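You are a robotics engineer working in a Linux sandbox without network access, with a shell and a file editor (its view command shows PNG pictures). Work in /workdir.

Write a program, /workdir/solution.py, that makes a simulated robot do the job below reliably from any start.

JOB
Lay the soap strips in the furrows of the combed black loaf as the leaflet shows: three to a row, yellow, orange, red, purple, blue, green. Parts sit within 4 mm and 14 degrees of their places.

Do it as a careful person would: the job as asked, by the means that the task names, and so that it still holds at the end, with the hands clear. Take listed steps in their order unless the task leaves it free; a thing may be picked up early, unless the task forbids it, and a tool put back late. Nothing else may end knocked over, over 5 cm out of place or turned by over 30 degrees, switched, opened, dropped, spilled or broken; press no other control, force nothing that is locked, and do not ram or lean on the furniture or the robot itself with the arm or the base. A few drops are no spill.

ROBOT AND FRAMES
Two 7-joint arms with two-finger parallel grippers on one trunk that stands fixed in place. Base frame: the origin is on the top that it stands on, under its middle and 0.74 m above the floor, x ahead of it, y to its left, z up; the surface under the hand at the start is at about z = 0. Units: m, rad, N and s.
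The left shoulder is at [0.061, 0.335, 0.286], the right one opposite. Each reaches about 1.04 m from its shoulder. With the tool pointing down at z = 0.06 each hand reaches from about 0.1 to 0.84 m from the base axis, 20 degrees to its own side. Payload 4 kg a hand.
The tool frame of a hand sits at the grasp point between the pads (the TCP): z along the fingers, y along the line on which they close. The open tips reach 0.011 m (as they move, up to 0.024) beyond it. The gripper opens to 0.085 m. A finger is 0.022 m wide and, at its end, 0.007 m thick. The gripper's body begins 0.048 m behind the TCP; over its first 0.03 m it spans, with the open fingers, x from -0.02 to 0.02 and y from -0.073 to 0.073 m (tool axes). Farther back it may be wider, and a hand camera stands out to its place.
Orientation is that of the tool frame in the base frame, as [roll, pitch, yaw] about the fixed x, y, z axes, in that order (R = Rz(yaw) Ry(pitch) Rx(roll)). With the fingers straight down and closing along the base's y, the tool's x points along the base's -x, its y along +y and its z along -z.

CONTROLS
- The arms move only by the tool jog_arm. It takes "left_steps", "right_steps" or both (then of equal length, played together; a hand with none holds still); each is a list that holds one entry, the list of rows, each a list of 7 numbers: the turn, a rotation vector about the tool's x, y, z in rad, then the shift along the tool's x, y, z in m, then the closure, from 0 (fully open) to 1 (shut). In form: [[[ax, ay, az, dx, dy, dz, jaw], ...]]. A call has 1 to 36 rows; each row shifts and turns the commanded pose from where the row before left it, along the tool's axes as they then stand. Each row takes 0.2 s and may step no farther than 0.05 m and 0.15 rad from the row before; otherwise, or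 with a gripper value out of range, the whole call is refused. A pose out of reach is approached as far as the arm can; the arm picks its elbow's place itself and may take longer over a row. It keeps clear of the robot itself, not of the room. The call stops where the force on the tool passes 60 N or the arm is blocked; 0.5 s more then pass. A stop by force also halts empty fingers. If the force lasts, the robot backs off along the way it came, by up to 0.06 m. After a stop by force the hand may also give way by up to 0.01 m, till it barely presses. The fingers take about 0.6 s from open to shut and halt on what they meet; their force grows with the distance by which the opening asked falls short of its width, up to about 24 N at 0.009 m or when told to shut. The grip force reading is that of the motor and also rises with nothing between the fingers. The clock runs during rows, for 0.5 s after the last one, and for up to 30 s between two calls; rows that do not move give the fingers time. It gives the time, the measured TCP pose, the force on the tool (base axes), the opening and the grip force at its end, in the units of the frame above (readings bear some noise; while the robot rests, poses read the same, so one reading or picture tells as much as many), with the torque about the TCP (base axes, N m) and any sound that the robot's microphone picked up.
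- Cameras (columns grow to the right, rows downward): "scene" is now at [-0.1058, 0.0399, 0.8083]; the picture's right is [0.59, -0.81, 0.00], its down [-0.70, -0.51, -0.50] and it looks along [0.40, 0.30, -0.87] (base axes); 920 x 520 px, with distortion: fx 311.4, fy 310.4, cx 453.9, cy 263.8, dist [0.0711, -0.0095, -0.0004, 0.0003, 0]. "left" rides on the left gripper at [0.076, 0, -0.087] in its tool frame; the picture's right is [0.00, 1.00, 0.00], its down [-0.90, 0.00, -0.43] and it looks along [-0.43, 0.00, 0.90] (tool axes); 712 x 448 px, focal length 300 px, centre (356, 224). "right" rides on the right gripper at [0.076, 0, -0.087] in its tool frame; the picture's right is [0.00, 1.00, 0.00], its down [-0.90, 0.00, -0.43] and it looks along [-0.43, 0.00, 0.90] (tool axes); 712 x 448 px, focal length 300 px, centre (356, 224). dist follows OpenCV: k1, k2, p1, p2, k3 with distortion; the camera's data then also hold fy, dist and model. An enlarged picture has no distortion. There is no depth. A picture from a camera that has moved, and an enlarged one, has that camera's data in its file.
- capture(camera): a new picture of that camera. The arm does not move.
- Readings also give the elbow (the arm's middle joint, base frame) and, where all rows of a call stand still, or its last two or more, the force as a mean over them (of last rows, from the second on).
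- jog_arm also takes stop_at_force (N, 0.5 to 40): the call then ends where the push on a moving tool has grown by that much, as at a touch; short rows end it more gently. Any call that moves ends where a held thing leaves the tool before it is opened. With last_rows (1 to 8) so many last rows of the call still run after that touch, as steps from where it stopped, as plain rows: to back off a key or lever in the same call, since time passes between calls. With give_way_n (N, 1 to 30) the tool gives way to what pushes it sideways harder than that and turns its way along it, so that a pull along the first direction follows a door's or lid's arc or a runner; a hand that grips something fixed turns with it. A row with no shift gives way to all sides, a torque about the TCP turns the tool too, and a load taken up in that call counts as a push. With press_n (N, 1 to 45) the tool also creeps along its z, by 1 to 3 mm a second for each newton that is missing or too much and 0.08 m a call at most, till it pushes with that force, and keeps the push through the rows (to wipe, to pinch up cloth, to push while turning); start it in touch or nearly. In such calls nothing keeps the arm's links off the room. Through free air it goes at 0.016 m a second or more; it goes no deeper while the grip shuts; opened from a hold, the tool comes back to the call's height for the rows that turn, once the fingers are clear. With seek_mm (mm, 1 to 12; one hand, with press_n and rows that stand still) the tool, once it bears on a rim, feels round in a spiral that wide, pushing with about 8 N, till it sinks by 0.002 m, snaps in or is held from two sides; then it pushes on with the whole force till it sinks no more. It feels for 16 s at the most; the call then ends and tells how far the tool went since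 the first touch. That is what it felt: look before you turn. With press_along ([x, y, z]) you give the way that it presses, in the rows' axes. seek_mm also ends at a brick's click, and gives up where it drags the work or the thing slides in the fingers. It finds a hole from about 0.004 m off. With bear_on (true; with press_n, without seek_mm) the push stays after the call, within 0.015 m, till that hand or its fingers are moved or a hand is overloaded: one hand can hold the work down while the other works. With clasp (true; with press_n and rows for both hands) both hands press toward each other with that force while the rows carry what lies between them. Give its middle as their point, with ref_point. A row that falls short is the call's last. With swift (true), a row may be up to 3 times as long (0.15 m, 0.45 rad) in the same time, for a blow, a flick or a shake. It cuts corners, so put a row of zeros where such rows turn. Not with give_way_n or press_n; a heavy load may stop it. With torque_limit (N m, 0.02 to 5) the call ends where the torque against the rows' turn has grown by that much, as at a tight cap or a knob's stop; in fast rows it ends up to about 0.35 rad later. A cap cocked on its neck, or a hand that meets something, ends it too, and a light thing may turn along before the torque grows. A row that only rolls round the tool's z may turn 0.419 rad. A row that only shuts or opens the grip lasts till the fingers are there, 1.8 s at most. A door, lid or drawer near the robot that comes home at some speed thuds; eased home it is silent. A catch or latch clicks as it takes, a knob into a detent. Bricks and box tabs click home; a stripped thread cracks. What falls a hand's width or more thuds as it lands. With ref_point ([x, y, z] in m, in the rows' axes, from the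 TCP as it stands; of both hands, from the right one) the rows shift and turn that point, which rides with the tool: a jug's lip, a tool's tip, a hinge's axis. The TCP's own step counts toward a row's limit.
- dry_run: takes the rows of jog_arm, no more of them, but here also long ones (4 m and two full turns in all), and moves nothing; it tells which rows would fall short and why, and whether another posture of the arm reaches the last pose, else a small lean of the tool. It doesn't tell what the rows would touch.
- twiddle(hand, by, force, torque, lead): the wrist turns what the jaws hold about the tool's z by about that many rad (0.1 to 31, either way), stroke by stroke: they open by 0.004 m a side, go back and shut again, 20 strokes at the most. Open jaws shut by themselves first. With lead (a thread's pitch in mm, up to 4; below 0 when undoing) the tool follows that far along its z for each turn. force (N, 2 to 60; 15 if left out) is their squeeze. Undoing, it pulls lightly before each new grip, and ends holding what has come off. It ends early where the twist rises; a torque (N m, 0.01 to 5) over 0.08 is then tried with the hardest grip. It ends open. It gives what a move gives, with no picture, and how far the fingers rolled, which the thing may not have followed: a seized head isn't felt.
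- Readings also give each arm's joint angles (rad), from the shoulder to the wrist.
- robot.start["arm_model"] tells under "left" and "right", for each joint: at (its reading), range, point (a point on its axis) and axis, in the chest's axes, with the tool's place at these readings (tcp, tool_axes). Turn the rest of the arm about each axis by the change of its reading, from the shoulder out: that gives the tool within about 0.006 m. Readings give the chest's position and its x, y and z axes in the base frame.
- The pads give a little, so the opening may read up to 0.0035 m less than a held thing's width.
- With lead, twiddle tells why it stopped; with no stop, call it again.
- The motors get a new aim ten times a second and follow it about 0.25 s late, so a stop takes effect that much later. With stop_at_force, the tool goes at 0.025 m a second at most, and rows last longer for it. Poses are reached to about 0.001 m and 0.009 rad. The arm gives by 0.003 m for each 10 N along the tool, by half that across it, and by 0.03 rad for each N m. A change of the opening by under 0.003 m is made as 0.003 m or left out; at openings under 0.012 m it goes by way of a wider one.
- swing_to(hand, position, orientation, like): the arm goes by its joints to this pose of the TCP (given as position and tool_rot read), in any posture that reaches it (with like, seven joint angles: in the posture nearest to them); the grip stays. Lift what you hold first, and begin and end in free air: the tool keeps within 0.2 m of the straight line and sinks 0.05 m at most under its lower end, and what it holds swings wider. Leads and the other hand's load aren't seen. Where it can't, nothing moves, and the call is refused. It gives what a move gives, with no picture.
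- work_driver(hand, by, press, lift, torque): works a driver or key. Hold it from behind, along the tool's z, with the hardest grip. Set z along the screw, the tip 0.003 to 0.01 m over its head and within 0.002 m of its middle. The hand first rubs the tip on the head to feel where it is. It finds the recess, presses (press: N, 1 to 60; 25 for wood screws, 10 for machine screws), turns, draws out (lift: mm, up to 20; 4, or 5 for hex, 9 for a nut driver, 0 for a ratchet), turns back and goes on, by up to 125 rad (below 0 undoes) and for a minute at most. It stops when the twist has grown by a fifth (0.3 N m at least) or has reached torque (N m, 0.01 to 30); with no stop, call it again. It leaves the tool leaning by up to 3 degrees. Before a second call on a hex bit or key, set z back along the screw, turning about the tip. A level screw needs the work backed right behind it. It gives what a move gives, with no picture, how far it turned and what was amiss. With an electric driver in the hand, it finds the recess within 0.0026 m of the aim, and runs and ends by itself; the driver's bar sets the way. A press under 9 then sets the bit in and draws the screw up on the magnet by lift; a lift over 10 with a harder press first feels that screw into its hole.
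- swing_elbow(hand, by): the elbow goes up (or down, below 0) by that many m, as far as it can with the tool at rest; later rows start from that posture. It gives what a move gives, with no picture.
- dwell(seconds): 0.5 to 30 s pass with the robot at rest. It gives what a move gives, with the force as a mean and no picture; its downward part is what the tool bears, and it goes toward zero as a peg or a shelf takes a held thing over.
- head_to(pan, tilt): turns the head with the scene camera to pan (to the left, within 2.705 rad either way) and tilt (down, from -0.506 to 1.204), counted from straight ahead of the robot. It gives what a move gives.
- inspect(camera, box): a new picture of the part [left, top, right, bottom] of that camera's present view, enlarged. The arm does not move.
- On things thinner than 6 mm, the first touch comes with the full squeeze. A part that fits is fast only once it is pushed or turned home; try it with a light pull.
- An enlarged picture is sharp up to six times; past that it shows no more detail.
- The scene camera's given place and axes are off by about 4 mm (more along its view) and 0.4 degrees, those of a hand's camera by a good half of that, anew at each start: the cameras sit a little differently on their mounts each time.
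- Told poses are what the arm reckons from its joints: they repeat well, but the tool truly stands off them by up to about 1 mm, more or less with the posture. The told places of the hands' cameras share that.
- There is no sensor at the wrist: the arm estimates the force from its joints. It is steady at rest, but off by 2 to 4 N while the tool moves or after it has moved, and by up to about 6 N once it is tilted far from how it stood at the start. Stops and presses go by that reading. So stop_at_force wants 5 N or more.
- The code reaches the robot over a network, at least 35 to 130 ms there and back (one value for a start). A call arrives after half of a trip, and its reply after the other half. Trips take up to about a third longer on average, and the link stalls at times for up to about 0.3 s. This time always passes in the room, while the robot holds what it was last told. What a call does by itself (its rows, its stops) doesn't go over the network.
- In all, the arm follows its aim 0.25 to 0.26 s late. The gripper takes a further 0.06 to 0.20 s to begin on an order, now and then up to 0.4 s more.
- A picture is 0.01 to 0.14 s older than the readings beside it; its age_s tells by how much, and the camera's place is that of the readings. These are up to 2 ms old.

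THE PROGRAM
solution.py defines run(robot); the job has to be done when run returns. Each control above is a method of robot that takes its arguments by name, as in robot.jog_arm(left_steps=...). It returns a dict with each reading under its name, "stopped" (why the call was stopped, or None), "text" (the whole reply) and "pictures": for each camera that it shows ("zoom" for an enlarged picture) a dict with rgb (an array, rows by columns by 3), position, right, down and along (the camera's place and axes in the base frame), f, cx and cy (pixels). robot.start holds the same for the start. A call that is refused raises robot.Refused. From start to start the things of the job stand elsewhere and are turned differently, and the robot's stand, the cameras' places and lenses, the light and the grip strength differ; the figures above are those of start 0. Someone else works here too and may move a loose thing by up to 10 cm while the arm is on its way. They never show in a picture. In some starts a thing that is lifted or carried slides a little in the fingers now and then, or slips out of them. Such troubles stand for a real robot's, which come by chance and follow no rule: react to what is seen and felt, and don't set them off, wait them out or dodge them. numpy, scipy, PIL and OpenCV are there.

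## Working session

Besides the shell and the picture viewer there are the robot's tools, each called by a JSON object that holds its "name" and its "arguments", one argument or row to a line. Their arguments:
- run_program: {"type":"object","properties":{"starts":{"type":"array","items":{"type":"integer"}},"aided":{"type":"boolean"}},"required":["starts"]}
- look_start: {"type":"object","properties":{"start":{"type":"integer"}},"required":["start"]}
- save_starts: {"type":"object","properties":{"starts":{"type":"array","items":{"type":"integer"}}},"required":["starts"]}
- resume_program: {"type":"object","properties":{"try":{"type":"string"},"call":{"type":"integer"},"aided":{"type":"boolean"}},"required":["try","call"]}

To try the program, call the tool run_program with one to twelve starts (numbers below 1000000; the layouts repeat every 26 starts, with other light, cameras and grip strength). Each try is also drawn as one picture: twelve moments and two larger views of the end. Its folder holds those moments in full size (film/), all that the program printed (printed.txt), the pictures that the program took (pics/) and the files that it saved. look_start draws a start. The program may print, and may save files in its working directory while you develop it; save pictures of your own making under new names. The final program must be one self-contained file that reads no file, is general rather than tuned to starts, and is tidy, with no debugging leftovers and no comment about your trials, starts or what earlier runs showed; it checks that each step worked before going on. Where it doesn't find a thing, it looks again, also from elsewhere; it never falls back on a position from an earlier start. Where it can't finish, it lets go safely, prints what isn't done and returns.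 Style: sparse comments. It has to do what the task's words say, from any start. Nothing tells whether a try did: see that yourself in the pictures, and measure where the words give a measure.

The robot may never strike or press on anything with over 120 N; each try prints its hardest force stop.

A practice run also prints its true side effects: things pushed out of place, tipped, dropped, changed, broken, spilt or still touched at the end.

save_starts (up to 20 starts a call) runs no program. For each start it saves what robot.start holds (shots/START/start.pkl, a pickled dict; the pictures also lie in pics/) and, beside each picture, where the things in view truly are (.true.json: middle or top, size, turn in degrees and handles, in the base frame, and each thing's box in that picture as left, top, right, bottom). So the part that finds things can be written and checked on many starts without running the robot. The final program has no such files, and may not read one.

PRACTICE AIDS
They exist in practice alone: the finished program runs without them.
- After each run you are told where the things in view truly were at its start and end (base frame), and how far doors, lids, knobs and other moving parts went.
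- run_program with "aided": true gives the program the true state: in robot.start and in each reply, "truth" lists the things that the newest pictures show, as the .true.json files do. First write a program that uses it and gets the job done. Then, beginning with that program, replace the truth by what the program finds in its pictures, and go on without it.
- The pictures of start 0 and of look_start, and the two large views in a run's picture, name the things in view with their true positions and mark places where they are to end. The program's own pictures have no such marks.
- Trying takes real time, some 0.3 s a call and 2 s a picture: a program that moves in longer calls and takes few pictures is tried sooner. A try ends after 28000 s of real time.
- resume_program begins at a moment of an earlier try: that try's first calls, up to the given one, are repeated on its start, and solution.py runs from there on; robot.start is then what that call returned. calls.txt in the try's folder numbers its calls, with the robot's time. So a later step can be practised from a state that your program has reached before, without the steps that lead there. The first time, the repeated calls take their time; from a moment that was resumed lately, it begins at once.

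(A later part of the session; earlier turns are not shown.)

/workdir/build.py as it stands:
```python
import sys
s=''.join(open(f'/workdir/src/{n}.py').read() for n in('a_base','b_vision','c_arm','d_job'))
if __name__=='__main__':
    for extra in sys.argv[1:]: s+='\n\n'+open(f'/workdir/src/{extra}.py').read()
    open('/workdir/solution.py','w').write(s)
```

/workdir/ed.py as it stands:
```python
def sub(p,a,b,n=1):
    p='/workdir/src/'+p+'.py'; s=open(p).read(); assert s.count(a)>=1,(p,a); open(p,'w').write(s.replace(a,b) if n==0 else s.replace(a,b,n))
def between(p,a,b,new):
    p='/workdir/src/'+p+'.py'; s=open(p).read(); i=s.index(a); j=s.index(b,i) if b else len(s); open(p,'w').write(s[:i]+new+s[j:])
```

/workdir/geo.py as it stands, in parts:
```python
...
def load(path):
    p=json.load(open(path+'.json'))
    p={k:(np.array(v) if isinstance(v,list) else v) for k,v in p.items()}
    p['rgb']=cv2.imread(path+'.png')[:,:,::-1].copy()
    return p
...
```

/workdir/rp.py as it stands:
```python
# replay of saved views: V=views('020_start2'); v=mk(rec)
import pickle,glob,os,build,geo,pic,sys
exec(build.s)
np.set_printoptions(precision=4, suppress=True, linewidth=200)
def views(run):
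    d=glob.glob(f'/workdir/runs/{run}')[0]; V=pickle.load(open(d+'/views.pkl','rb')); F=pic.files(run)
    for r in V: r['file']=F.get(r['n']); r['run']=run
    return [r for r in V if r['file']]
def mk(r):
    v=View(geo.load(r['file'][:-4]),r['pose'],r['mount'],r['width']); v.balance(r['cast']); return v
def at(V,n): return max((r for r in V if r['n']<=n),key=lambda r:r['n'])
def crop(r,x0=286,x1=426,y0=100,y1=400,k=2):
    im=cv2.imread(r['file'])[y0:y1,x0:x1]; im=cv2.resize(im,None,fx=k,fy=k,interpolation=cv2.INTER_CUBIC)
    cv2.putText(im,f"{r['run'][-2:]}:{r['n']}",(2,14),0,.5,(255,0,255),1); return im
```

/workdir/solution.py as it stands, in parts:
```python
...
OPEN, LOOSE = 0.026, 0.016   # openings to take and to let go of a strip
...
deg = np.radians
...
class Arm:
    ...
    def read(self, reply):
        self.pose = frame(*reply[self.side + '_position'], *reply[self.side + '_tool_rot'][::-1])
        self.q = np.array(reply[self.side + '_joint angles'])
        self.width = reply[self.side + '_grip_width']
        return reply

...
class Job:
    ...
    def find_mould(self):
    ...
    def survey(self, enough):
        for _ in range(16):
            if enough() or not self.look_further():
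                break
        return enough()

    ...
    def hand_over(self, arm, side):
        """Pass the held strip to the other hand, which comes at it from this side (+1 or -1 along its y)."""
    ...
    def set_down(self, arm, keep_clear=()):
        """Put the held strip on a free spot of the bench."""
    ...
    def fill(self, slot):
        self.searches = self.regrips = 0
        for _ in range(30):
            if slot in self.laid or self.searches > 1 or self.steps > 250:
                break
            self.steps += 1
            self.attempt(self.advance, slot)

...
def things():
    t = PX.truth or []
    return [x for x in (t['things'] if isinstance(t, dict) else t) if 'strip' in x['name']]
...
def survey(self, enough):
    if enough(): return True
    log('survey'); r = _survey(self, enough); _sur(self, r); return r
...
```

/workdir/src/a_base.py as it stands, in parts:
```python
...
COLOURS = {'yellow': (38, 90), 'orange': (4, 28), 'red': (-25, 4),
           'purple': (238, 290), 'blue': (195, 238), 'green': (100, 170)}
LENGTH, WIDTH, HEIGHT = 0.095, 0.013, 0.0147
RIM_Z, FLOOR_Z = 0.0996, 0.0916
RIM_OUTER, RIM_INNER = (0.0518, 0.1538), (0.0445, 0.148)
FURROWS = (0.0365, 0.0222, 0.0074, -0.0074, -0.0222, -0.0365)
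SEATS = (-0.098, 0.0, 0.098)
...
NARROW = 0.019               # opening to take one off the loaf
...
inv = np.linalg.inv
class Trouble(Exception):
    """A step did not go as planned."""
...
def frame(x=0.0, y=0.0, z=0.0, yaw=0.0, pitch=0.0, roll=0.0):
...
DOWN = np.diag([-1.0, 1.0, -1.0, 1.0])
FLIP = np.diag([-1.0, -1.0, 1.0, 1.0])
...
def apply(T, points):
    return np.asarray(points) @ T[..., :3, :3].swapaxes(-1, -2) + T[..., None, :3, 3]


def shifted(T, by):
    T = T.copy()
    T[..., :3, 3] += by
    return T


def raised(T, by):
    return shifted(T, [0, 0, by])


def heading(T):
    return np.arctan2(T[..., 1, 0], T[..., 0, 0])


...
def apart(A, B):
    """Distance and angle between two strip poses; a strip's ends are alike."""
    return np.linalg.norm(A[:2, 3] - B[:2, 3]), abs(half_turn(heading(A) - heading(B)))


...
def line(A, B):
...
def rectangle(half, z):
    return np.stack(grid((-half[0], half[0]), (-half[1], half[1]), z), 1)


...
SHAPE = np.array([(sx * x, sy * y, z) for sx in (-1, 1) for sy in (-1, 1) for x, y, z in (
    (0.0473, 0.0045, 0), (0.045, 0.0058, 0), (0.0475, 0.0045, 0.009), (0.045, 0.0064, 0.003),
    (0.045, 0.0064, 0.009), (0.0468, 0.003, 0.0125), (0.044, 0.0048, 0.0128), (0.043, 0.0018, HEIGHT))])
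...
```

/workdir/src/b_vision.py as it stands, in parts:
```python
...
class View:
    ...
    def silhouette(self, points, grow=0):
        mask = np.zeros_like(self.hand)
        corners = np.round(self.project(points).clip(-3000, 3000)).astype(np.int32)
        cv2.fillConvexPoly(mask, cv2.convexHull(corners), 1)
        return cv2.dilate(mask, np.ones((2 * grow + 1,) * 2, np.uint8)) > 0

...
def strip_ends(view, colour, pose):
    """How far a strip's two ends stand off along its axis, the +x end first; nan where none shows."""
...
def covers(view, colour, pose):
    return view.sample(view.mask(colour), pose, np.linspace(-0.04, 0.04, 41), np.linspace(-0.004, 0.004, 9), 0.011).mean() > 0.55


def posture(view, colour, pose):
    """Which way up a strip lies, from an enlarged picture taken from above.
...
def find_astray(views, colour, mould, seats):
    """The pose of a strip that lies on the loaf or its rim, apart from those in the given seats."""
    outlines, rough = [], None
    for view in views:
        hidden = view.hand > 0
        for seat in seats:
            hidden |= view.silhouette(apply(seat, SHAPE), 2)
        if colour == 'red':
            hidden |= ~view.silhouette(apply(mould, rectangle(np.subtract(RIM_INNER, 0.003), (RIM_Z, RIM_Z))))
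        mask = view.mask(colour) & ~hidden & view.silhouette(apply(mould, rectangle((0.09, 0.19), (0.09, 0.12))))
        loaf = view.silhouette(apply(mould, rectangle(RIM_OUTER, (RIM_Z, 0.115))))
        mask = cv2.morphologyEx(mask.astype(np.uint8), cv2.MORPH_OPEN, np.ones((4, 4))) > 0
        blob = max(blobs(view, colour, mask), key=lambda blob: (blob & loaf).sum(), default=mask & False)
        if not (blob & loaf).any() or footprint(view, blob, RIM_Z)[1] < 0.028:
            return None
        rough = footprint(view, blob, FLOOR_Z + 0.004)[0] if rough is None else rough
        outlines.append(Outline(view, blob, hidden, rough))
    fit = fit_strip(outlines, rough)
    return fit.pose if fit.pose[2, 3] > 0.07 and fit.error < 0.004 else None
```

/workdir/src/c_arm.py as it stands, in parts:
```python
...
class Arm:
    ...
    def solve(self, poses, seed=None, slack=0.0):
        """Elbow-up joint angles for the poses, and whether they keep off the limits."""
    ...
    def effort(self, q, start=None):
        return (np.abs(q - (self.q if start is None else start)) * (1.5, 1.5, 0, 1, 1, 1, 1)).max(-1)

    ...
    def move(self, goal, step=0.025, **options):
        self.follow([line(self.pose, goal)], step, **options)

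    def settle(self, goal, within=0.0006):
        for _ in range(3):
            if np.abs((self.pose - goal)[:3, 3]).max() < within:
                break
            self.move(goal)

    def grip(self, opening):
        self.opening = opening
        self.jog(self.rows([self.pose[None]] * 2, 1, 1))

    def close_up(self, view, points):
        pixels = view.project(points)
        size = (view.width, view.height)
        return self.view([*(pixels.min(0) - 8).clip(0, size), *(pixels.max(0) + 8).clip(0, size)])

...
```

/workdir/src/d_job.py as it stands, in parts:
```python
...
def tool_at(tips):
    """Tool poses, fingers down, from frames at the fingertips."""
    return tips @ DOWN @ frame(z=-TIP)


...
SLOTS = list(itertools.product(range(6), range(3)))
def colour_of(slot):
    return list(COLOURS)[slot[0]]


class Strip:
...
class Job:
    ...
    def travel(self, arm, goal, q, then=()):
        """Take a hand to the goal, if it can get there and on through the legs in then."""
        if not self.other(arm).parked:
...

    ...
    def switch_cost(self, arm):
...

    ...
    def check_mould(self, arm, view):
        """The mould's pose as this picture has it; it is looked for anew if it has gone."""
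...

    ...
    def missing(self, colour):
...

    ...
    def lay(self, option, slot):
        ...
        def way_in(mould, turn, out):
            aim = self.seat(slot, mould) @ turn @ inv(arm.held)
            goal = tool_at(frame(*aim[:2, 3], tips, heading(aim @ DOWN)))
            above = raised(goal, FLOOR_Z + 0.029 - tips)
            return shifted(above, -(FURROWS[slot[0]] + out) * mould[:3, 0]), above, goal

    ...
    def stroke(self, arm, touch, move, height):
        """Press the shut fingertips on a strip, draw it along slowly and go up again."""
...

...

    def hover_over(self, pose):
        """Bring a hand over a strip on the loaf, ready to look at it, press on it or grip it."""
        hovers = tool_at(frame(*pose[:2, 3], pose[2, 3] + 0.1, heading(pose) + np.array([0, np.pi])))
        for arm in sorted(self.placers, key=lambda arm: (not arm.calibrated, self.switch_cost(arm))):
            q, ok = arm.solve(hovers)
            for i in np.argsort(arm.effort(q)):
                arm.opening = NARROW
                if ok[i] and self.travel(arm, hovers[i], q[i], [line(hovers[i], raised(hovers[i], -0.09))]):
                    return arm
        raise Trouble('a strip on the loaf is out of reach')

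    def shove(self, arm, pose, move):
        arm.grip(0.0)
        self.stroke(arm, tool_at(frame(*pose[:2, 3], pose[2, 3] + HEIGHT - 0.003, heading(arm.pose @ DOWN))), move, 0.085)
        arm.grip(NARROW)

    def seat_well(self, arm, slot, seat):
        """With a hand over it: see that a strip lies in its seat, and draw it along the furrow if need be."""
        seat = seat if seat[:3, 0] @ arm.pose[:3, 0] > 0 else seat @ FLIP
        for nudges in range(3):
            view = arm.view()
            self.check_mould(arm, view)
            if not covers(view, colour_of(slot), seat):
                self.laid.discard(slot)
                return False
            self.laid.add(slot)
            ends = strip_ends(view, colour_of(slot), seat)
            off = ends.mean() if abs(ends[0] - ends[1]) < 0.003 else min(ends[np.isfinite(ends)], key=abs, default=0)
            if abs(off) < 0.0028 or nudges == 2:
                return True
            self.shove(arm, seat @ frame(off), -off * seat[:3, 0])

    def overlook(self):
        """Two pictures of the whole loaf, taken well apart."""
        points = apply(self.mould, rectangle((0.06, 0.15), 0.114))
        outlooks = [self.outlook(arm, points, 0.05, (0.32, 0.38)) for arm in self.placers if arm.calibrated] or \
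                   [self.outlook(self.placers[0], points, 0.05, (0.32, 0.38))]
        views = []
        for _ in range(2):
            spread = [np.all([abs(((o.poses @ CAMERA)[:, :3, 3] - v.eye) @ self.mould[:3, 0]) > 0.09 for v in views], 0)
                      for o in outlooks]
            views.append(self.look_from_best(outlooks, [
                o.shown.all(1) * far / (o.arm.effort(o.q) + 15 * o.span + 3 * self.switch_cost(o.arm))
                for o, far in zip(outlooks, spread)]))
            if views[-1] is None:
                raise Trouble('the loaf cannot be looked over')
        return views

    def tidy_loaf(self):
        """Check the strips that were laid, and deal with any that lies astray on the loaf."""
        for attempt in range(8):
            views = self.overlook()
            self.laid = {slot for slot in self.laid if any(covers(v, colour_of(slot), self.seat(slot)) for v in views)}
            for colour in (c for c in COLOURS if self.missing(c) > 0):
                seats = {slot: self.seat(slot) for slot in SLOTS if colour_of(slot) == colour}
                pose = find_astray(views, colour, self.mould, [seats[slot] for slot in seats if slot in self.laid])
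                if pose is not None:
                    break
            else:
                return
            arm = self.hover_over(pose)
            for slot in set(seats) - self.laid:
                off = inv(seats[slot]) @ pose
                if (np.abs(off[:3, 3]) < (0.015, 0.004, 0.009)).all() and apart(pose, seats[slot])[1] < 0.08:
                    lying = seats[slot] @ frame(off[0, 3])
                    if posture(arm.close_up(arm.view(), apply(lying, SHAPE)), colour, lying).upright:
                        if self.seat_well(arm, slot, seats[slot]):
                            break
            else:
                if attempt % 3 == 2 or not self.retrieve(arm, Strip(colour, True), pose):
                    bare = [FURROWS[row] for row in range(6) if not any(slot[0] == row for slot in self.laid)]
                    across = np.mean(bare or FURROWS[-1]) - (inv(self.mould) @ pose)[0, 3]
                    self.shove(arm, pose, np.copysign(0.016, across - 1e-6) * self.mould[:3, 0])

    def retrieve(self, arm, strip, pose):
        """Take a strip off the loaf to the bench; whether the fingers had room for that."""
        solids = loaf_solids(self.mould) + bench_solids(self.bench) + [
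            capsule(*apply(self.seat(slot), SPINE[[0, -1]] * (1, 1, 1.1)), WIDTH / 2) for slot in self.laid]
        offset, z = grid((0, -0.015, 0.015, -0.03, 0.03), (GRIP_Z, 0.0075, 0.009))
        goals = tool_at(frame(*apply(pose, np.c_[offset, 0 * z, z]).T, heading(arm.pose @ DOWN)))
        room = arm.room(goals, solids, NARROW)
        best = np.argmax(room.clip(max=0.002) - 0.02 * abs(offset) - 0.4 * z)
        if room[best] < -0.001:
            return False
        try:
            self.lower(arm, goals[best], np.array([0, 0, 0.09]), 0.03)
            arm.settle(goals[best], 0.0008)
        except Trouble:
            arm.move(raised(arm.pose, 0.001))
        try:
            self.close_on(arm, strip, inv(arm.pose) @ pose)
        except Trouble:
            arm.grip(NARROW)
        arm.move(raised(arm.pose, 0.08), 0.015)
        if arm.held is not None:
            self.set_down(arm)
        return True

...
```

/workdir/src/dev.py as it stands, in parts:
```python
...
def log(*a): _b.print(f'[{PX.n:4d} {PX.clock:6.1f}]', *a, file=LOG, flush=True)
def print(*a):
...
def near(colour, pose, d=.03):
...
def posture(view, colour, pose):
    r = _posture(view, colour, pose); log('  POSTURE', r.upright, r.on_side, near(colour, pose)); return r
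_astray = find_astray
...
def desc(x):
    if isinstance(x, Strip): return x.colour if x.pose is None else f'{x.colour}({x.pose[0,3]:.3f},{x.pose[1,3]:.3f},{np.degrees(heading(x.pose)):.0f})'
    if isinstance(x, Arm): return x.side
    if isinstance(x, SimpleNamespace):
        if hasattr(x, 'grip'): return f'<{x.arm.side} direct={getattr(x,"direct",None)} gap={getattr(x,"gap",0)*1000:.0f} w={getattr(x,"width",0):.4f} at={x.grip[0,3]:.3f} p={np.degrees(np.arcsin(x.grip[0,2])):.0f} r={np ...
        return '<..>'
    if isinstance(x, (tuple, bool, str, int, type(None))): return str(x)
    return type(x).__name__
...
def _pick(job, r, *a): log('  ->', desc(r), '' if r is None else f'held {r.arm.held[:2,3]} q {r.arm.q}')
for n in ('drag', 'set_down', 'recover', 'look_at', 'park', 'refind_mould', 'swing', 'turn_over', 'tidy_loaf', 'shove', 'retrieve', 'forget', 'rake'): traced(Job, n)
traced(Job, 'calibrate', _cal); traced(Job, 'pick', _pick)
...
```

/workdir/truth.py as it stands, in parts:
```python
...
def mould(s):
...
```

```bash
cd /workdir && cat > t.py <<'E'
from ed import *
sub('b_vision',"""        if colour == 'red':
            hidden |= ~view.silhouette(apply(mould, rectangle(np.subtract(RIM_INNER, 0.003), (RIM_Z, RIM_Z))))
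""","""        for z in (FLOOR_Z, RIM_Z) if colour == 'red' else ():   # the mould is nearly red too
            hidden |= ~view.silhouette(apply(mould, rectangle(np.subtract(RIM_INNER, 0.0015), z)))
""")
sub('b_vision',"""        mask = cv2.morphologyEx(mask.astype(np.uint8), cv2.MORPH_OPEN, np.ones((4, 4))) > 0
""","""        speck = 1 + 2 * int(0.0028 * view.focal[0] / (view.eye[2] - RIM_Z))
        mask = cv2.morphologyEx(cv2.morphologyEx(mask.astype(np.uint8), cv2.MORPH_CLOSE, np.ones((3, 3))),
                                cv2.MORPH_OPEN, np.ones((speck, speck))) > 0
""")
sub('b_vision',"fit.pose[2, 3] > 0.07 and fit.error < 0.004","fit.pose[2, 3] > 0.07 and fit.error < 0.006")
between('d_job','    def hover_over(','    def overlook(','''    def hover_over(self, pose):
        """Bring a hand over a strip on the loaf, ready to look at it, press on it or grip it."""
        hovers = tool_at(frame(*pose[:2, 3], pose[2, 3] + 0.1, heading(pose) + np.array([0, np.pi]))) @ frame(-0.028)
        for arm in sorted(self.placers, key=lambda arm: (not arm.calibrated, self.switch_cost(arm))):
            q, ok = arm.solve(hovers)
            for i in np.argsort(arm.effort(q)):
                arm.opening = NARROW
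                if ok[i] and self.travel(arm, hovers[i], q[i], [line(hovers[i], hovers[i] @ frame(0.028, 0, 0.09))]):
                    return arm
        raise Trouble('a strip on the loaf is out of reach')

    def shove(self, arm, pose, move):
        arm.grip(0.0)
        self.stroke(arm, tool_at(frame(*pose[:2, 3], pose[2, 3] + HEIGHT - 0.003, heading(arm.pose @ DOWN))), move, 0.085)
        arm.opening = NARROW
        arm.move(arm.pose @ frame(-0.028))

    def seat_well(self, arm, slot, seat):
        """With a hand over it: see that a strip lies upright in its seat, and draw it along the furrow if need be."""
        seat, colour = seat if seat[:3, 0] @ arm.pose[:3, 0] > 0 else seat @ FLIP, colour_of(slot)
        self.laid.discard(slot)
        for nudges in range(3):
            view = arm.view()
            self.check_mould(arm, view)
            if not covers(view, colour, seat):
                return False
            ends = strip_ends(view, colour, seat)
            off = ends.mean() if abs(ends[0] - ends[1]) < 0.003 else min(ends[np.isfinite(ends)], key=abs, default=0)
            lying = seat @ frame(off)
            lies = posture(arm.close_up(view, apply(lying, SHAPE)), colour, lying)
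            if lies.rolled or abs(lies.aside) > 0.0028:
                return False
            if abs(off) < 0.0028 or nudges == 2:
                self.laid.add(slot)
                return True
            self.shove(arm, lying, -off * seat[:3, 0])

''')
between('d_job','    def tidy_loaf(','    def retrieve(','''    def astray(self, views, colour):
        return find_astray(views, colour, self.mould, [self.seat(slot) for slot in self.laid if colour_of(slot) == colour])

    def tidy_loaf(self):
        """Check the strips that were laid, and deal with any that lies astray on the loaf."""
        for attempt in range(8):
            views = self.overlook()
            self.laid = {slot for slot in self.laid if any(covers(v, colour_of(slot), self.seat(slot)) for v in views)}
            for colour in (c for c in COLOURS if self.missing(c) > 0):
                pose = self.astray(views, colour)
                if pose is not None:
                    break
            else:
                return
            arm = self.hover_over(pose)
            closer = self.astray(views + [arm.view()], colour)
            self.mend(arm, colour, pose if closer is None else closer, attempt)

    def mend(self, arm, colour, pose, attempt):
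        """Seat a stray strip if it lies well in its own furrow; else take it off, prying it free first if need be."""
        u, v, z = (inv(self.mould) @ pose)[:3, 3]
        row = np.argmin(np.abs(np.array(FURROWS) - u))
        if abs(u - FURROWS[row]) < 0.005 and z < FLOOR_Z + 0.006 and apart(pose, self.seat((row, 0)))[1] < 0.06:
            pose = self.mould @ frame(u, v, FLOOR_Z, np.pi / 2)
            own = [slot for slot in set(SLOTS) - self.laid if slot[0] == row and colour_of(slot) == colour]
            slot = min(own, key=lambda slot: abs(SEATS[slot[1]] - v), default=None)
            if slot and abs(SEATS[slot[1]] - v) > 0.01 and attempt < 2:
                return self.shove(arm, pose, (self.seat(slot) - pose)[:3, 3])
            if slot and self.seat_well(arm, slot, self.seat(slot)):
                return
        if attempt % 3 == 2 or not self.retrieve(arm, Strip(colour, True), pose):
            taken = {row} | {slot[0] for slot in self.laid if abs(SEATS[slot[1]] - v) < 0.08}
            self.pry(arm, pose, np.mean([FURROWS[r] for r in range(6) if r not in taken] or u - 0.015) - u)

    def pry(self, arm, pose, across):
        """Roll a strip across the ridges with an edge of the shut fingertips, set into the groove behind it."""
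        way = pose[:3, 1] * np.sign(across * pose[:3, 1] @ self.mould[:3, 0])
        nose = frame(*pose[:3, 3] - PRY.behind * way + (0, 0, 0.018), np.arctan2(way[1], way[0]), PRY.lean)
        touches = tool_at(nose @ frame(-0.006, 0, -0.005, np.array([0, np.pi])))
        q, ok = arm.solve(raised(touches, 0.05))
        for i in np.argsort(arm.effort(q)):
            arm.opening = 0.0
            if ok[i] and self.travel(arm, raised(touches[i], 0.05), q[i], [line(raised(touches[i], 0.05), touches[i])]):
                break
        else:
            raise Trouble('a strip on the loaf is out of reach')
        arm.move(raised(touches[i], 0.007))
        arm.settle(raised(touches[i], 0.007))
        with suppress(Trouble):
            arm.move(raised(touches[i], -0.003), 0.0015, stop_at_force=6)
        log('    touch', (arm.pose - touches[i])[:3, 3] * 1000)
        with suppress(Trouble):
            arm.move(shifted(arm.pose, np.clip(abs(across), 0.015, 0.03) * way - (0, 0, PRY.sink)), 0.002, stop_at_force=25)
        log('    end', (arm.pose - touches[i])[:3, 3] * 1000)
        arm.move(raised(arm.pose, 0.06), 0.015)

''')
sub('d_job','''        """Take a strip off the loaf to the bench; whether the fingers had room for that."""
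''','''        """Take a strip off the loaf to the bench; whether the fingers had room for that."""
        arm.move(tool_at(frame(*pose[:2, 3], pose[2, 3] + 0.09, heading(arm.pose @ DOWN))))
''')
sub('d_job',"above = raised(goal, FLOOR_Z + 0.029 - tips)\n            return shifted(above, -(FURROWS[slot[0]] + out) * mould[:3, 0]), above, goal",
"above = raised(goal, FLOOR_Z + 0.02 - tips)\n            return shifted(above, -(FURROWS[slot[0]] + out) * mould[:3, 0] + (0, 0, 0.004)), above, goal")
sub('dev',"'forget', 'rake')","'forget', 'rake', 'pry', 'mend')")
sub('dev',"log('  POSTURE', r.upright, r.on_side, near(colour, pose)); return r","log('  POSTURE', 'ROLLED' if r.rolled else '', r.upright, r.on_side, np.round(np.array(r.raw) * (1000, 1, 100), 1), round(r.aside * 1000, 1), near(colour, pose)); VIEWS[-1].update(kind='posture', colour=colour, strip=pose); return r")
sub('dev',"    if isinstance(x, (tuple, bool,","    if isinstance(x, float): return f'{x:.4f}'\n    if isinstance(x, (tuple, bool,")
E
python t.py; grep -n "FLOOR_Z + HEIGHT))" src/d_job.py; cat > t.py <<'E'
from rp import *
V=views('026_start8')
for ns in ((392,395),(432,435),(392,395,438)):
    W=[at(V,n) for n in ns]; vs=[mk(r) for r in W]; M=W[0]['mould']
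    seats=[M@frame(FURROWS[2],SEATS[j],FLOOR_Z,np.pi/2) for j in (0,1)]
    P=find_astray(vs,'red',M,seats); print(None if P is None else ((inv(M)@P)[:3,3],np.degrees(heading(P))))
E
python t.py
```

```text
61:            solids.append(Solid(self.mould, -0.043, 0.043, -0.146, 0.146, 0, FLOOR_Z + HEIGHT))
(array([0.007 , 0.0987, 0.0896]), np.float64(90.63143901746749))
(array([0.0061, 0.0983, 0.0916]), np.float64(90.26125464705534))
(array([0.007 , 0.0985, 0.0899]), np.float64(90.50087255353495))
```

```bash
cd /workdir && cat > src/x_mend.py <<'E'
CAP = 1000
import zlib
PRY = SimpleNamespace(); RNG = None; SLOT = None
def state(job, tag):
    T = [t for t in things() if t['centre'][2] > .05]
    L = [(t['name'][:3], *np.round((inv(job.mould) @ np.r_[t['centre'], 1])[:3] * 1000 - (0, 0, 99)).astype(int).tolist(), int(t['yaw']) % 180, t['tilt']) for t in T]
    log('  STATE', tag, [l for l in L if l[5] > 8 or abs(l[4] - 90) > 3 or abs(l[1] - 1000 * FURROWS[[c[:3] for c in COLOURS].index(l[0])]) > 2.6])
_pry = Job.pry
def pry(self, arm, pose, across):
    PRY.behind, PRY.lean, PRY.sink = RNG.choice([.007, .0085]), deg(RNG.choice([25, 40])), RNG.choice([.001, .003])
    state(self, 'before'); log('  PRY', vars(PRY), round(across, 4)); _pry(self, arm, pose, across)
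Job.pry = pry
_over = Job.overlook
def overlook(self):
    r = _over(self); state(self, 'overlook'); return r
Job.overlook = overlook
_rel = Job.release
def release(self, arm, opening, away):
    if opening == LOOSE and SLOT is not None and not arm.load.tumbled:
        k = RNG.random(); U = self.mould[:3, 0]
        if k < .4:
            off = RNG.choice([-.004, -.003, -.002, .0015, .002, .003]); up = RNG.choice([0, .004]); log('FAULT offset', off, up)
            with suppress(Trouble): arm.move(raised(shifted(arm.pose, off * U), up + .0005 * (off > 0)), .002, stop_at_force=8)
        elif k < .65:
            up, u, v, yaw = RNG.uniform(.008, .05), RNG.uniform(-.04, .02), RNG.uniform(-.02, .02), RNG.choice([0, 0, -1, 1]) * RNG.uniform(0, .6); log('FAULT drop', np.round([up, u, v, yaw], 3))
            P = arm.pose; arm.move(raised(P, .012)); arm.move(raised(shifted(P, u * U + v * self.mould[:3, 1]), up + .004) @ frame(yaw=yaw)); arm.held = None
            self.tumbled.add(arm.load.colour); arm.grip(OPEN); arm.move(raised(arm.pose, .03)); arm.move(raised(P, .06)); arm.opening = LOOSE; arm.move(shifted(P, away)); return
    _rel(self, arm, opening, away)
Job.release = release
_lay = Job.lay
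def lay(self, option, slot):
    if SLOT is not None and not option.arm.load.tumbled and RNG.random() < .3:
        log('FAULT turn'); taker = self.hand_over(option.arm, RNG.choice([-1, 1])); taker.load.tumbled = True; self.set_down(taker); return True
    return _lay(self, option, slot)
Job.lay = lay
_turn = Job.turn_over
def turn_over(self, option):
    arm = option.arm
    if SLOT is not None and option.width > .0138 and arm in self.placers and arm.calibrated and RNG.random() < .75:
        log('FAULT side'); arm.held = arm.held @ frame(0, np.median(arm.asides or [0])); self.regrips = 9
        if not _lay(self, option, SLOT): self.set_down(arm)
        self.regrips = 0
    else: _turn(self, option)
Job.turn_over = turn_over
_adv = Job.advance
def advance(self, slot):
    for s in self.strips:
        if s.colour == colour_of(slot) and s.tumbled and SLOT is not None and s.failures == 0:
            keep = self.strips; self.strips = [x for x in keep if x is s or x.colour != s.colour]; break
    _adv(self, slot)
def work(self):
    global RNG, SLOT
    RNG = np.random.default_rng(zlib.crc32(np.asarray(self.robot.start['pictures']['scene']['rgb']).tobytes()))
    first = int(RNG.choice([0, 1, 2, 3, 4])); log('ROWS', first)
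    self.find_mould()
    self.survey(lambda: all(self.missing(colour) <= 0 for colour in COLOURS))
    for slot in SLOTS[3 * first:]:
        SLOT = slot if slot[0] > first else None
        self.fill(slot)
        if slot not in self.laid: log('GAVE UP', slot)
    self.laid = set(SLOTS)
Job.work = work
_options = Job.options
def options(self, strip, *a, **k):
    for o in _options(self, strip, *a, **k):
        o.cost -= 8 * strip.tumbled
        yield o
Job.options = options
E
python build.py dev x_mend && python -c "import ast;ast.parse(open('solution.py').read())"
```

```text
(no output)
```

{"name": "run_program", "arguments": {
  "starts": [17,18,19,20,21,22,23,24,25],
  "aided": true
}}

```text
start 17: the program ran to its end; ended at 1001 s after 691 calls; force stops 0; side effects: rb purple0 is still touched; picture: runs/028_start17/film.png
truly, at the start (base frame, m): yellow soap strip middle [0.218, 0.046, 0.007], turned 16.0 degrees; yellow soap strip middle [0.274, 0.368, 0.007], turned -179.0 degrees; yellow soap strip middle [0.157, 0.227, 0.007], turned 69.0 degrees; orange soap strip middle [0.257, 0.23, 0.007], turned -3.0 degrees; orange soap strip middle [0.139, 0.04, 0.007], turned 83.0 degrees; orange soap strip middle [0.243, -0.199, 0.007], turned -91.0 degrees; red soap strip middle [0.552, -0.229, 0.007], turned -84.0 degrees; red soap strip middle [0.118, 0.115, 0.007], turned -177.0 degrees; red soap strip middle [0.105, -0.11, 0.007], turned 72.0 degrees; purple soap strip middle [0.388, 0.312, 0.007], turned 171.0 degrees; purple soap strip middle [0.391, 0.387, 0.007], turned 153.0 degrees; purple soap strip middle [0.259, -0.022, 0.007], turned 9.0 degrees; blue soap strip middle [0.251, 0.161, 0.007], turned 22.0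 degrees; blue soap strip middle [0.255, -0.099, 0.007], turned 14.0 degrees; blue soap strip middle [0.423, -0.213, 0.007], turned -44.0 degrees; green soap strip middle [0.175, -0.212, 0.007], turned -124.0 degrees
truly, at the end (base frame, m): yellow soap strip middle [0.218, 0.046, 0.007], turned 16.0 degrees; yellow soap strip middle [0.274, 0.368, 0.007], turned -179.0 degrees; yellow soap strip middle [0.157, 0.227, 0.007], turned 69.0 degrees; orange soap strip middle [0.257, 0.23, 0.007], turned -3.0 degrees; orange soap strip middle [0.139, 0.04, 0.007], turned 83.0 degrees; orange soap strip middle [0.243, -0.199, 0.007], turned -91.0 degrees; red soap strip middle [0.417, 0.082, 0.099], turned -83.0 degrees; red soap strip middle [0.405, 0.179, 0.099], turned -83.0 degrees; red soap strip middle [0.429, -0.015, 0.099], turned 97.0 degrees; purple soap strip middle [0.384, -0.02, 0.099], turned 97.0 degrees; purple soap strip middle [0.415, -0.019, 0.099], turned 97.0 degrees; purple soap strip middle [0.399, -0.018, 0.099], turned -83.0 degrees; blue soap strip middle [0.251, 0.161, 0.007], turned 22.0 degrees; blue soap strip middle [0.255, -0.099, 0.007], turned 14.0 degrees; blue soap strip middle [0.423, -0.213, 0.007], turned -44.0 degrees; green soap strip middle [0.175, -0.212, 0.007], turned -124.0 degrees
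not done: CAP

start 18: the program ran to its end; ended at 1005 s after 794 calls; force stops 0; side effects: none; picture: runs/028_start18/film.png
truly, at the start (base frame, m): yellow soap strip middle [0.258, 0.121, 0.007], turned -32.0 degrees; yellow soap strip middle [0.428, 0.395, 0.007], turned 1.0 degrees; orange soap strip middle [0.255, 0.34, 0.007], turned -8.0 degrees; orange soap strip middle [0.16, -0.064, 0.007], turned -2.0 degrees; orange soap strip middle [0.519, -0.111, 0.007], turned -95.0 degrees; red soap strip middle [0.325, -0.038, 0.007], turned -13.0 degrees; red soap strip middle [0.257, 0.232, 0.007], turned 175.0 degrees; red soap strip middle [0.153, -0.19, 0.007], turned -177.0 degrees; purple soap strip middle [0.258, 0.45, 0.007], turned 21.0 degrees; purple soap strip middle [0.492, 0.478, 0.007], turned -140.0 degrees; purple soap strip middle [0.146, 0.024, 0.007], turned 75.0 degrees; blue soap strip middle [0.105, 0.194, 0.007], turned -79.0 degrees; blue soap strip middle [0.375, -0.147, 0.007], turned -161.0 degrees; blue soap strip middle [0.367, -0.104, 0.007], turned 0.0 degrees; green soap strip middle [0.177, -0.113, 0.007], turned -168.0 degrees; green soap strip middle [0.272, 0.4, 0.007], turned -5.0 degrees
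truly, at the end (base frame, m): yellow soap strip middle [0.258, 0.121, 0.007], turned -32.0 degrees; yellow soap strip middle [0.138, 0.417, 0.007], turned 0.0 degrees; yellow soap strip middle [0.428, 0.395, 0.007], turned 1.0 degrees; orange soap strip middle [0.255, 0.34, 0.007], turned -8.0 degrees; orange soap strip middle [0.16, -0.064, 0.007], turned -2.0 degrees; orange soap strip middle [0.519, -0.111, 0.007], turned -95.0 degrees; red soap strip middle [0.399, 0.279, 0.099], turned 93.0 degrees; red soap strip middle [0.404, 0.18, 0.099], turned 93.0 degrees; red soap strip middle [0.41, 0.085, 0.099], turned -87.0 degrees; purple soap strip middle [0.395, 0.079, 0.112], turned 93.0 degrees; purple soap strip middle [0.395, 0.082, 0.099], turned -87.0 degrees; purple soap strip middle [0.379, 0.079, 0.099], turned 93.0 degrees; blue soap strip middle [0.105, 0.194, 0.007], turned -79.0 degrees; blue soap strip middle [0.375, -0.147, 0.007], turned -161.0 degrees; blue soap strip middle [0.367, -0.104, 0.007], turned 0.0 degrees; green soap strip middle [0.177, -0.113, 0.007], turned -168.0 degrees
not done: CAP

start 19: the program ran to its end; ended at 1001 s after 752 calls; force stops 0; side effects: rb blue0 is still touched; picture: runs/028_start19/film.png
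truly, at the start (base frame, m): yellow soap strip middle [0.12, 0.026, 0.007], turned 157.0 degrees; yellow soap strip middle [0.177, 0.376, 0.007], turned 3.0 degrees; yellow soap strip middle [0.267, 0.336, 0.007], turned 177.0 degrees; orange soap strip middle [0.273, 0.248, 0.007], turned 108.0 degrees; orange soap strip middle [0.245, 0.025, 0.007], turned -4.0 degrees; orange soap strip middle [0.484, -0.162, 0.007], turned 19.0 degrees; red soap strip middle [0.151, -0.072, 0.007], turned 168.0 degrees; red soap strip middle [0.23, 0.15, 0.007], turned -4.0 degrees; red soap strip middle [0.305, -0.129, 0.007], turned -4.0 degrees; purple soap strip middle [0.37, 0.39, 0.007], turned -176.0 degrees; purple soap strip middle [0.378, 0.312, 0.007], turned 13.0 degrees; purple soap strip middle [0.144, 0.153, 0.007], turned 108.0 degrees; blue soap strip middle [0.487, 0.304, 0.007], turned -94.0 degrees; blue soap strip middle [0.448, -0.239, 0.007], turned 6.0 degrees; blue soap strip middle [0.326, -0.218, 0.007], turned -165.0 degrees; green soap strip middle [0.17, -0.159, 0.007], turned -76.0 degrees
truly, at the end (base frame, m): yellow soap strip middle [0.12, 0.026, 0.007], turned 157.0 degrees; yellow soap strip middle [0.177, 0.376, 0.007], turned 3.0 degrees; yellow soap strip middle [0.267, 0.336, 0.007], turned 177.0 degrees; orange soap strip middle [0.273, 0.248, 0.007], turned 108.0 degrees; orange soap strip middle [0.245, 0.025, 0.007], turned -4.0 degrees; orange soap strip middle [0.484, -0.162, 0.007], turned 19.0 degrees; red soap strip middle [0.151, -0.072, 0.007], turned 168.0 degrees; red soap strip middle [0.23, 0.15, 0.007], turned -4.0 degrees; red soap strip middle [0.305, -0.129, 0.007], turned -4.0 degrees; purple soap strip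 middle [0.398, 0.082, 0.099], turned 96.0 degrees; purple soap strip middle [0.388, 0.177, 0.099], turned 96.0 degrees; purple soap strip middle [0.41, -0.015, 0.1], turned 96.0 degrees; blue soap strip middle [0.377, -0.022, 0.099], turned 96.0 degrees; blue soap strip middle [0.437, -0.008, 0.099], turned 96.0 degrees; blue soap strip middle [0.392, -0.017, 0.099], turned -84.0 degrees; green soap strip middle [0.17, -0.159, 0.007], turned -76.0 degrees
not done: CAP

start 20: the program ran to its end; ended at 1001 s after 769 calls; force stops 0; side effects: rb yellow1 is still touched; picture: runs/028_start20/film.png
truly, at the start (base frame, m): yellow soap strip middle [0.163, 0.342, 0.007], turned -87.0 degrees; yellow soap strip middle [0.246, 0.388, 0.007], turned 177.0 degrees; yellow soap strip middle [0.451, 0.3, 0.007], turned 1.0 degrees; orange soap strip middle [0.136, 0.244, 0.007], turned -31.0 degrees; orange soap strip middle [0.481, -0.205, 0.007], turned -65.0 degrees; orange soap strip middle [0.384, -0.151, 0.007], turned 0.0 degrees; red soap strip middle [0.198, -0.143, 0.007], turned 24.0 degrees; red soap strip middle [0.241, 0.055, 0.007], turned 27.0 degrees; red soap strip middle [0.268, -0.275, 0.007], turned -90.0 degrees; purple soap strip middle [0.236, 0.343, 0.007], turned -18.0 degrees; purple soap strip middle [0.478, 0.351, 0.007], turned -6.0 degrees; purple soap strip middle [0.265, -0.059, 0.007], turned 9.0 degrees; blue soap strip middle [0.251, 0.116, 0.007], turned 2.0 degrees; blue soap strip middle [0.084, -0.129, 0.007], turned -170.0 degrees; blue soap strip middle [0.413, -0.217, 0.007], turned -104.0 degrees; green soap strip middle [0.094, 0.022, 0.007], turned 71.0 degrees
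truly, at the end (base frame, m): yellow soap strip middle [0.163, 0.342, 0.007], turned -87.0 degrees; yellow soap strip middle [0.313, -0.019, 0.116], turned 91.0 degrees; orange soap strip middle [0.136, 0.244, 0.007], turned -31.0 degrees; orange soap strip middle [0.481, -0.205, 0.007], turned -65.0 degrees; orange soap strip middle [0.384, -0.151, 0.007], turned 0.0 degrees; red soap strip middle [0.198, -0.143, 0.007], turned 24.0 degrees; red soap strip middle [0.241, 0.055, 0.007], turned 27.0 degrees; red soap strip middle [0.268, -0.275, 0.007], turned -90.0 degrees; purple soap strip middle [0.236, 0.343, 0.007], turned -18.0 degrees; purple soap strip middle [0.478, 0.351, 0.007], turned -6.0 degrees; purple soap strip middle [0.265, -0.059, 0.007], turned 9.0 degrees; blue soap strip middle [0.251, 0.116, 0.007], turned 2.0 degrees; blue soap strip middle [0.084, -0.129, 0.007], turned -170.0 degrees; blue soap strip middle [0.413, -0.217, 0.007], turned -104.0 degrees; green soap strip middle [0.094, 0.022, 0.007], turned 71.0 degrees; green soap strip middle [0.253, 0.198, 0.007], turned 22.0 degrees
not done: CAP

start 21: the program ran to its end; ended at 1000 s after 701 calls; force stops 0; side effects: none; picture: runs/028_start21/film.png
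truly, at the start (base frame, m): yellow soap strip middle [0.231, 0.454, 0.007], turned -5.0 degrees; yellow soap strip middle [0.061, 0.677, 0.007], turned 32.0 degrees; yellow soap strip middle [0.457, 0.724, 0.007], turned -6.0 degrees; orange soap strip middle [0.228, 0.633, 0.007], turned 13.0 degrees; orange soap strip middle [0.233, 0.332, 0.007], turned 4.0 degrees; orange soap strip middle [0.382, 0.233, 0.007], turned -178.0 degrees; red soap strip middle [0.489, 0.185, 0.007], turned 142.0 degrees; red soap strip middle [0.149, 0.538, 0.007], turned -173.0 degrees; red soap strip middle [0.221, 0.368, 0.007], turned 0.0 degrees; purple soap strip middle [0.48, 0.535, 0.007], turned 92.0 degrees; purple soap strip middle [0.287, 0.747, 0.007], turned -47.0 degrees; purple soap strip middle [0.119, 0.477, 0.007], turned 33.0 degrees; blue soap strip middle [0.262, 0.592, 0.007], turned 2.0 degrees; blue soap strip middle [0.198, 0.28, 0.007], turned -2.0 degrees; blue soap strip middle [0.291, 0.194, 0.007], turned -97.0 degrees; green soap strip middle [0.195, 0.115, 0.007], turned -136.0 degrees
truly, at the end (base frame, m): yellow soap strip middle [0.231, 0.454, 0.007], turned -5.0 degrees; yellow soap strip middle [0.061, 0.677, 0.007], turned 32.0 degrees; yellow soap strip middle [0.457, 0.724, 0.007], turned -6.0 degrees; orange soap strip middle [0.412, 0.383, 0.099], turned -90.0 degrees; orange soap strip middle [0.411, 0.579, 0.099], turned 90.0 degrees; orange soap strip middle [0.412, 0.482, 0.099], turned -90.0 degrees; red soap strip middle [0.396, 0.383, 0.099], turned -90.0 degrees; red soap strip middle [0.397, 0.481, 0.099], turned -90.0 degrees; red soap strip middle [0.397, 0.482, 0.113], turned 90.0 degrees; purple soap strip middle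 [0.48, 0.535, 0.007], turned 92.0 degrees; purple soap strip middle [0.119, 0.477, 0.007], turned 33.0 degrees; blue soap strip middle [0.198, 0.28, 0.007], turned -2.0 degrees; blue soap strip middle [0.291, 0.194, 0.007], turned -97.0 degrees; green soap strip middle [0.195, 0.115, 0.007], turned -136.0 degrees; green soap strip middle [0.229, 0.497, 0.007], turned -2.0 degrees; wire cradle middle [0.389, 0.484, 0.057], turned -90.0 degrees
not done: CAP

start 22: the program ran to its end; ended at 1003 s after 722 calls; force stops 0; side effects: none; picture: runs/028_start22/film.png
truly, at the start (base frame, m): yellow soap strip middle [0.215, 0.258, 0.007], turned 174.0 degrees; yellow soap strip middle [0.129, 0.565, 0.007], turned -19.0 degrees; yellow soap strip middle [0.416, 0.496, 0.007], turned -6.0 degrees; orange soap strip middle [0.24, 0.429, 0.007], turned -14.0 degrees; orange soap strip middle [0.26, 0.133, 0.007], turned -18.0 degrees; orange soap strip middle [0.135, 0.057, 0.007], turned 177.0 degrees; red soap strip middle [0.268, 0.051, 0.007], turned -17.0 degrees; red soap strip middle [0.089, 0.215, 0.007], turned 74.0 degrees; purple soap strip middle [0.291, 0.547, 0.007], turned 27.0 degrees; purple soap strip middle [0.437, 0.576, 0.007], turned -1.0 degrees; purple soap strip middle [0.213, 0.222, 0.007], turned 1.0 degrees; blue soap strip middle [0.189, 0.322, 0.007], turned 149.0 degrees; blue soap strip middle [0.222, -0.083, 0.007], turned -6.0 degrees; blue soap strip middle [0.38, 0.034, 0.007], turned 159.0 degrees; green soap strip middle [0.224, -0.037, 0.007], turned 1.0 degrees; green soap strip middle [0.233, 0.487, 0.007], turned 13.0 degrees
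truly, at the end (base frame, m): yellow soap strip middle [0.437, 0.282, 0.099], turned 94.0 degrees; yellow soap strip middle [0.445, 0.183, 0.099], turned -86.0 degrees; yellow soap strip middle [0.43, 0.381, 0.099], turned -86.0 degrees; orange soap strip middle [0.422, 0.282, 0.099], turned -86.0 degrees; orange soap strip middle [0.455, 0.185, 0.108], turned 94.0 degrees; orange soap strip middle [0.429, 0.183, 0.099], turned 94.0 degrees; red soap strip middle [0.414, 0.183, 0.099], turned -86.0 degrees; red soap strip middle [0.436, 0.184, 0.112], turned 94.0 degrees; red soap strip middle [0.399, 0.185, 0.099], turned -86.0 degrees; purple soap strip middle [0.291, 0.547, 0.007], turned 27.0 degrees; purple soap strip middle [0.437, 0.576, 0.007], turned -1.0 degrees; purple soap strip middle [0.213, 0.222, 0.007], turned 1.0 degrees; blue soap strip middle [0.189, 0.322, 0.007], turned 149.0 degrees; blue soap strip middle [0.222, -0.083, 0.007], turned -6.0 degrees; blue soap strip middle [0.38, 0.034, 0.007], turned 159.0 degrees; green soap strip middle [0.224, -0.037, 0.007], turned 1.0 degrees
not done: CAP

start 23: the program ran to its end; ended at 1000 s after 687 calls; force stops 0; side effects: rb red1 is still touched; picture: runs/028_start23/film.png
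truly, at the start (base frame, m): yellow soap strip middle [0.262, 0.453, 0.007], turned -180.0 degrees; yellow soap strip middle [0.092, 0.521, 0.007], turned -98.0 degrees; yellow soap strip middle [0.302, 0.756, 0.007], turned 44.0 degrees; orange soap strip middle [0.257, 0.638, 0.007], turned 5.0 degrees; orange soap strip middle [0.167, 0.328, 0.007], turned 0.0 degrees; orange soap strip middle [0.269, 0.256, 0.007], turned 76.0 degrees; red soap strip middle [0.467, 0.25, 0.007], turned -166.0 degrees; red soap strip middle [0.268, 0.554, 0.007], turned -19.0 degrees; red soap strip middle [0.235, 0.381, 0.007], turned 16.0 degrees; purple soap strip middle [0.537, 0.767, 0.007], turned 171.0 degrees; purple soap strip middle [0.489, 0.667, 0.007], turned -102.0 degrees; purple soap strip middle [0.148, 0.266, 0.007], turned 179.0 degrees; blue soap strip middle [0.123, 0.723, 0.007], turned -125.0 degrees; blue soap strip middle [0.145, 0.418, 0.007], turned -77.0 degrees; blue soap strip middle [0.465, 0.192, 0.007], turned 3.0 degrees; green soap strip middle [0.359, 0.227, 0.007], turned -136.0 degrees
truly, at the end (base frame, m): yellow soap strip middle [0.418, 0.579, 0.099], turned -97.0 degrees; yellow soap strip middle [0.405, 0.479, 0.099], turned 83.0 degrees; yellow soap strip middle [0.393, 0.383, 0.099], turned -97.0 degrees; orange soap strip middle [0.379, 0.388, 0.099], turned -97.0 degrees; orange soap strip middle [0.403, 0.581, 0.099], turned 83.0 degrees; orange soap strip middle [0.39, 0.482, 0.099], turned 83.0 degrees; red soap strip middle [0.322, 0.411, 0.099], turned -97.0 degrees; red soap strip middle [0.35, 0.4, 0.099], turned -97.0 degrees; red soap strip middle [0.363, 0.387, 0.099], turned -97.0 degrees; purple soap strip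 middle [0.537, 0.767, 0.007], turned 171.0 degrees; purple soap strip middle [0.148, 0.266, 0.007], turned 179.0 degrees; blue soap strip middle [0.123, 0.723, 0.007], turned -125.0 degrees; blue soap strip middle [0.145, 0.418, 0.007], turned -77.0 degrees; blue soap strip middle [0.465, 0.192, 0.007], turned 3.0 degrees; green soap strip middle [0.359, 0.227, 0.007], turned -136.0 degrees; green soap strip middle [0.232, 0.49, 0.007], turned -7.0 degrees
not done: CAP

start 24: the program ran to its end; ended at 1002 s after 761 calls; force stops 0; side effects: none; picture: runs/028_start24/film.png
truly, at the start (base frame, m): yellow soap strip middle [0.236, 0.152, 0.007], turned -156.0 degrees; yellow soap strip middle [0.21, 0.567, 0.007], turned 159.0 degrees; yellow soap strip middle [0.377, 0.493, 0.007], turned -2.0 degrees; orange soap strip middle [0.18, 0.309, 0.007], turned 178.0 degrees; orange soap strip middle [0.083, 0.121, 0.007], turned -111.0 degrees; orange soap strip middle [0.374, 0.044, 0.007], turned 11.0 degrees; red soap strip middle [0.218, 0.035, 0.007], turned 1.0 degrees; red soap strip middle [0.256, 0.351, 0.007], turned -11.0 degrees; red soap strip middle [0.153, -0.094, 0.007], turned -146.0 degrees; purple soap strip middle [0.306, 0.564, 0.007], turned -98.0 degrees; purple soap strip middle [0.394, 0.584, 0.007], turned 171.0 degrees; purple soap strip middle [0.208, 0.242, 0.007], turned 11.0 degrees; blue soap strip middle [0.244, 0.394, 0.007], turned 4.0 degrees; blue soap strip middle [0.235, 0.079, 0.007], turned 9.0 degrees; blue soap strip middle [0.489, 0.027, 0.007], turned 12.0 degrees; green soap strip middle [0.184, -0.018, 0.007], turned -8.0 degrees
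truly, at the end (base frame, m): yellow soap strip middle [0.236, 0.152, 0.007], turned -156.0 degrees; yellow soap strip middle [0.21, 0.567, 0.007], turned 159.0 degrees; yellow soap strip middle [0.377, 0.493, 0.007], turned -2.0 degrees; orange soap strip middle [0.18, 0.309, 0.007], turned 178.0 degrees; orange soap strip middle [0.083, 0.121, 0.007], turned -111.0 degrees; orange soap strip middle [0.374, 0.044, 0.007], turned 11.0 degrees; red soap strip middle [0.218, 0.035, 0.007], turned 1.0 degrees; red soap strip middle [0.256, 0.351, 0.007], turned -11.0 degrees; red soap strip middle [0.153, -0.094, 0.007], turned -146.0 degrees; purple soap strip middle [0.423, 0.186, 0.1], turned -84.0 degrees; purple soap strip middle [0.398, 0.28, 0.099], turned 96.0 degrees; purple soap strip middle [0.388, 0.379, 0.099], turned 96.0 degrees; blue soap strip middle [0.438, 0.182, 0.103], turned 96.0 degrees; blue soap strip middle [0.378, 0.179, 0.099], turned -84.0 degrees; blue soap strip middle [0.393, 0.178, 0.099], turned 96.0 degrees; green soap strip middle [0.184, -0.018, 0.007], turned -8.0 degrees
not done: CAP

start 25: the program ran to its end; ended at 1001 s after 795 calls; force stops 0; side effects: rb blue2 is still touched; picture: runs/028_start25/film.png
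truly, at the start (base frame, m): yellow soap strip middle [0.246, 0.112, 0.007], turned -6.0 degrees; yellow soap strip middle [0.245, 0.424, 0.007], turned 155.0 degrees; yellow soap strip middle [0.423, 0.378, 0.007], turned -2.0 degrees; orange soap strip middle [0.247, 0.289, 0.007], turned 6.0 degrees; orange soap strip middle [0.283, -0.001, 0.007], turned -127.0 degrees; orange soap strip middle [0.403, -0.144, 0.007], turned 19.0 degrees; red soap strip middle [0.448, -0.089, 0.007], turned 8.0 degrees; red soap strip middle [0.129, 0.179, 0.007], turned 111.0 degrees; red soap strip middle [0.137, 0.034, 0.007], turned 23.0 degrees; purple soap strip middle [0.373, 0.411, 0.007], turned -1.0 degrees; purple soap strip middle [0.412, 0.447, 0.007], turned -5.0 degrees; purple soap strip middle [0.253, 0.072, 0.007], turned -1.0 degrees; blue soap strip middle [0.251, 0.209, 0.007], turned -21.0 degrees; blue soap strip middle [0.204, -0.067, 0.007], turned -108.0 degrees; blue soap strip middle [0.417, -0.191, 0.007], turned -176.0 degrees; green soap strip middle [0.104, -0.073, 0.007], turned -119.0 degrees
truly, at the end (base frame, m): yellow soap strip middle [0.246, 0.112, 0.007], turned -6.0 degrees; yellow soap strip middle [0.245, 0.424, 0.007], turned 155.0 degrees; yellow soap strip middle [0.423, 0.378, 0.007], turned -2.0 degrees; orange soap strip middle [0.247, 0.289, 0.007], turned 6.0 degrees; orange soap strip middle [0.283, -0.001, 0.007], turned -127.0 degrees; orange soap strip middle [0.403, -0.144, 0.007], turned 19.0 degrees; red soap strip middle [0.419, 0.229, 0.099], turned -89.0 degrees; red soap strip middle [0.419, 0.13, 0.1], turned -90.0 degrees; red soap strip middle [0.42, 0.033, 0.099], turned 90.0 degrees; purple soap strip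 middle [0.405, 0.131, 0.099], turned 90.0 degrees; purple soap strip middle [0.404, 0.227, 0.099], turned -90.0 degrees; purple soap strip middle [0.406, 0.032, 0.099], turned -90.0 degrees; blue soap strip middle [0.39, 0.128, 0.099], turned 90.0 degrees; blue soap strip middle [0.391, 0.031, 0.099], turned -90.0 degrees; blue soap strip middle [0.372, 0.131, 0.108], turned -90.0 degrees; green soap strip middle [0.104, -0.073, 0.007], turned -119.0 degrees
not done: CAP
```

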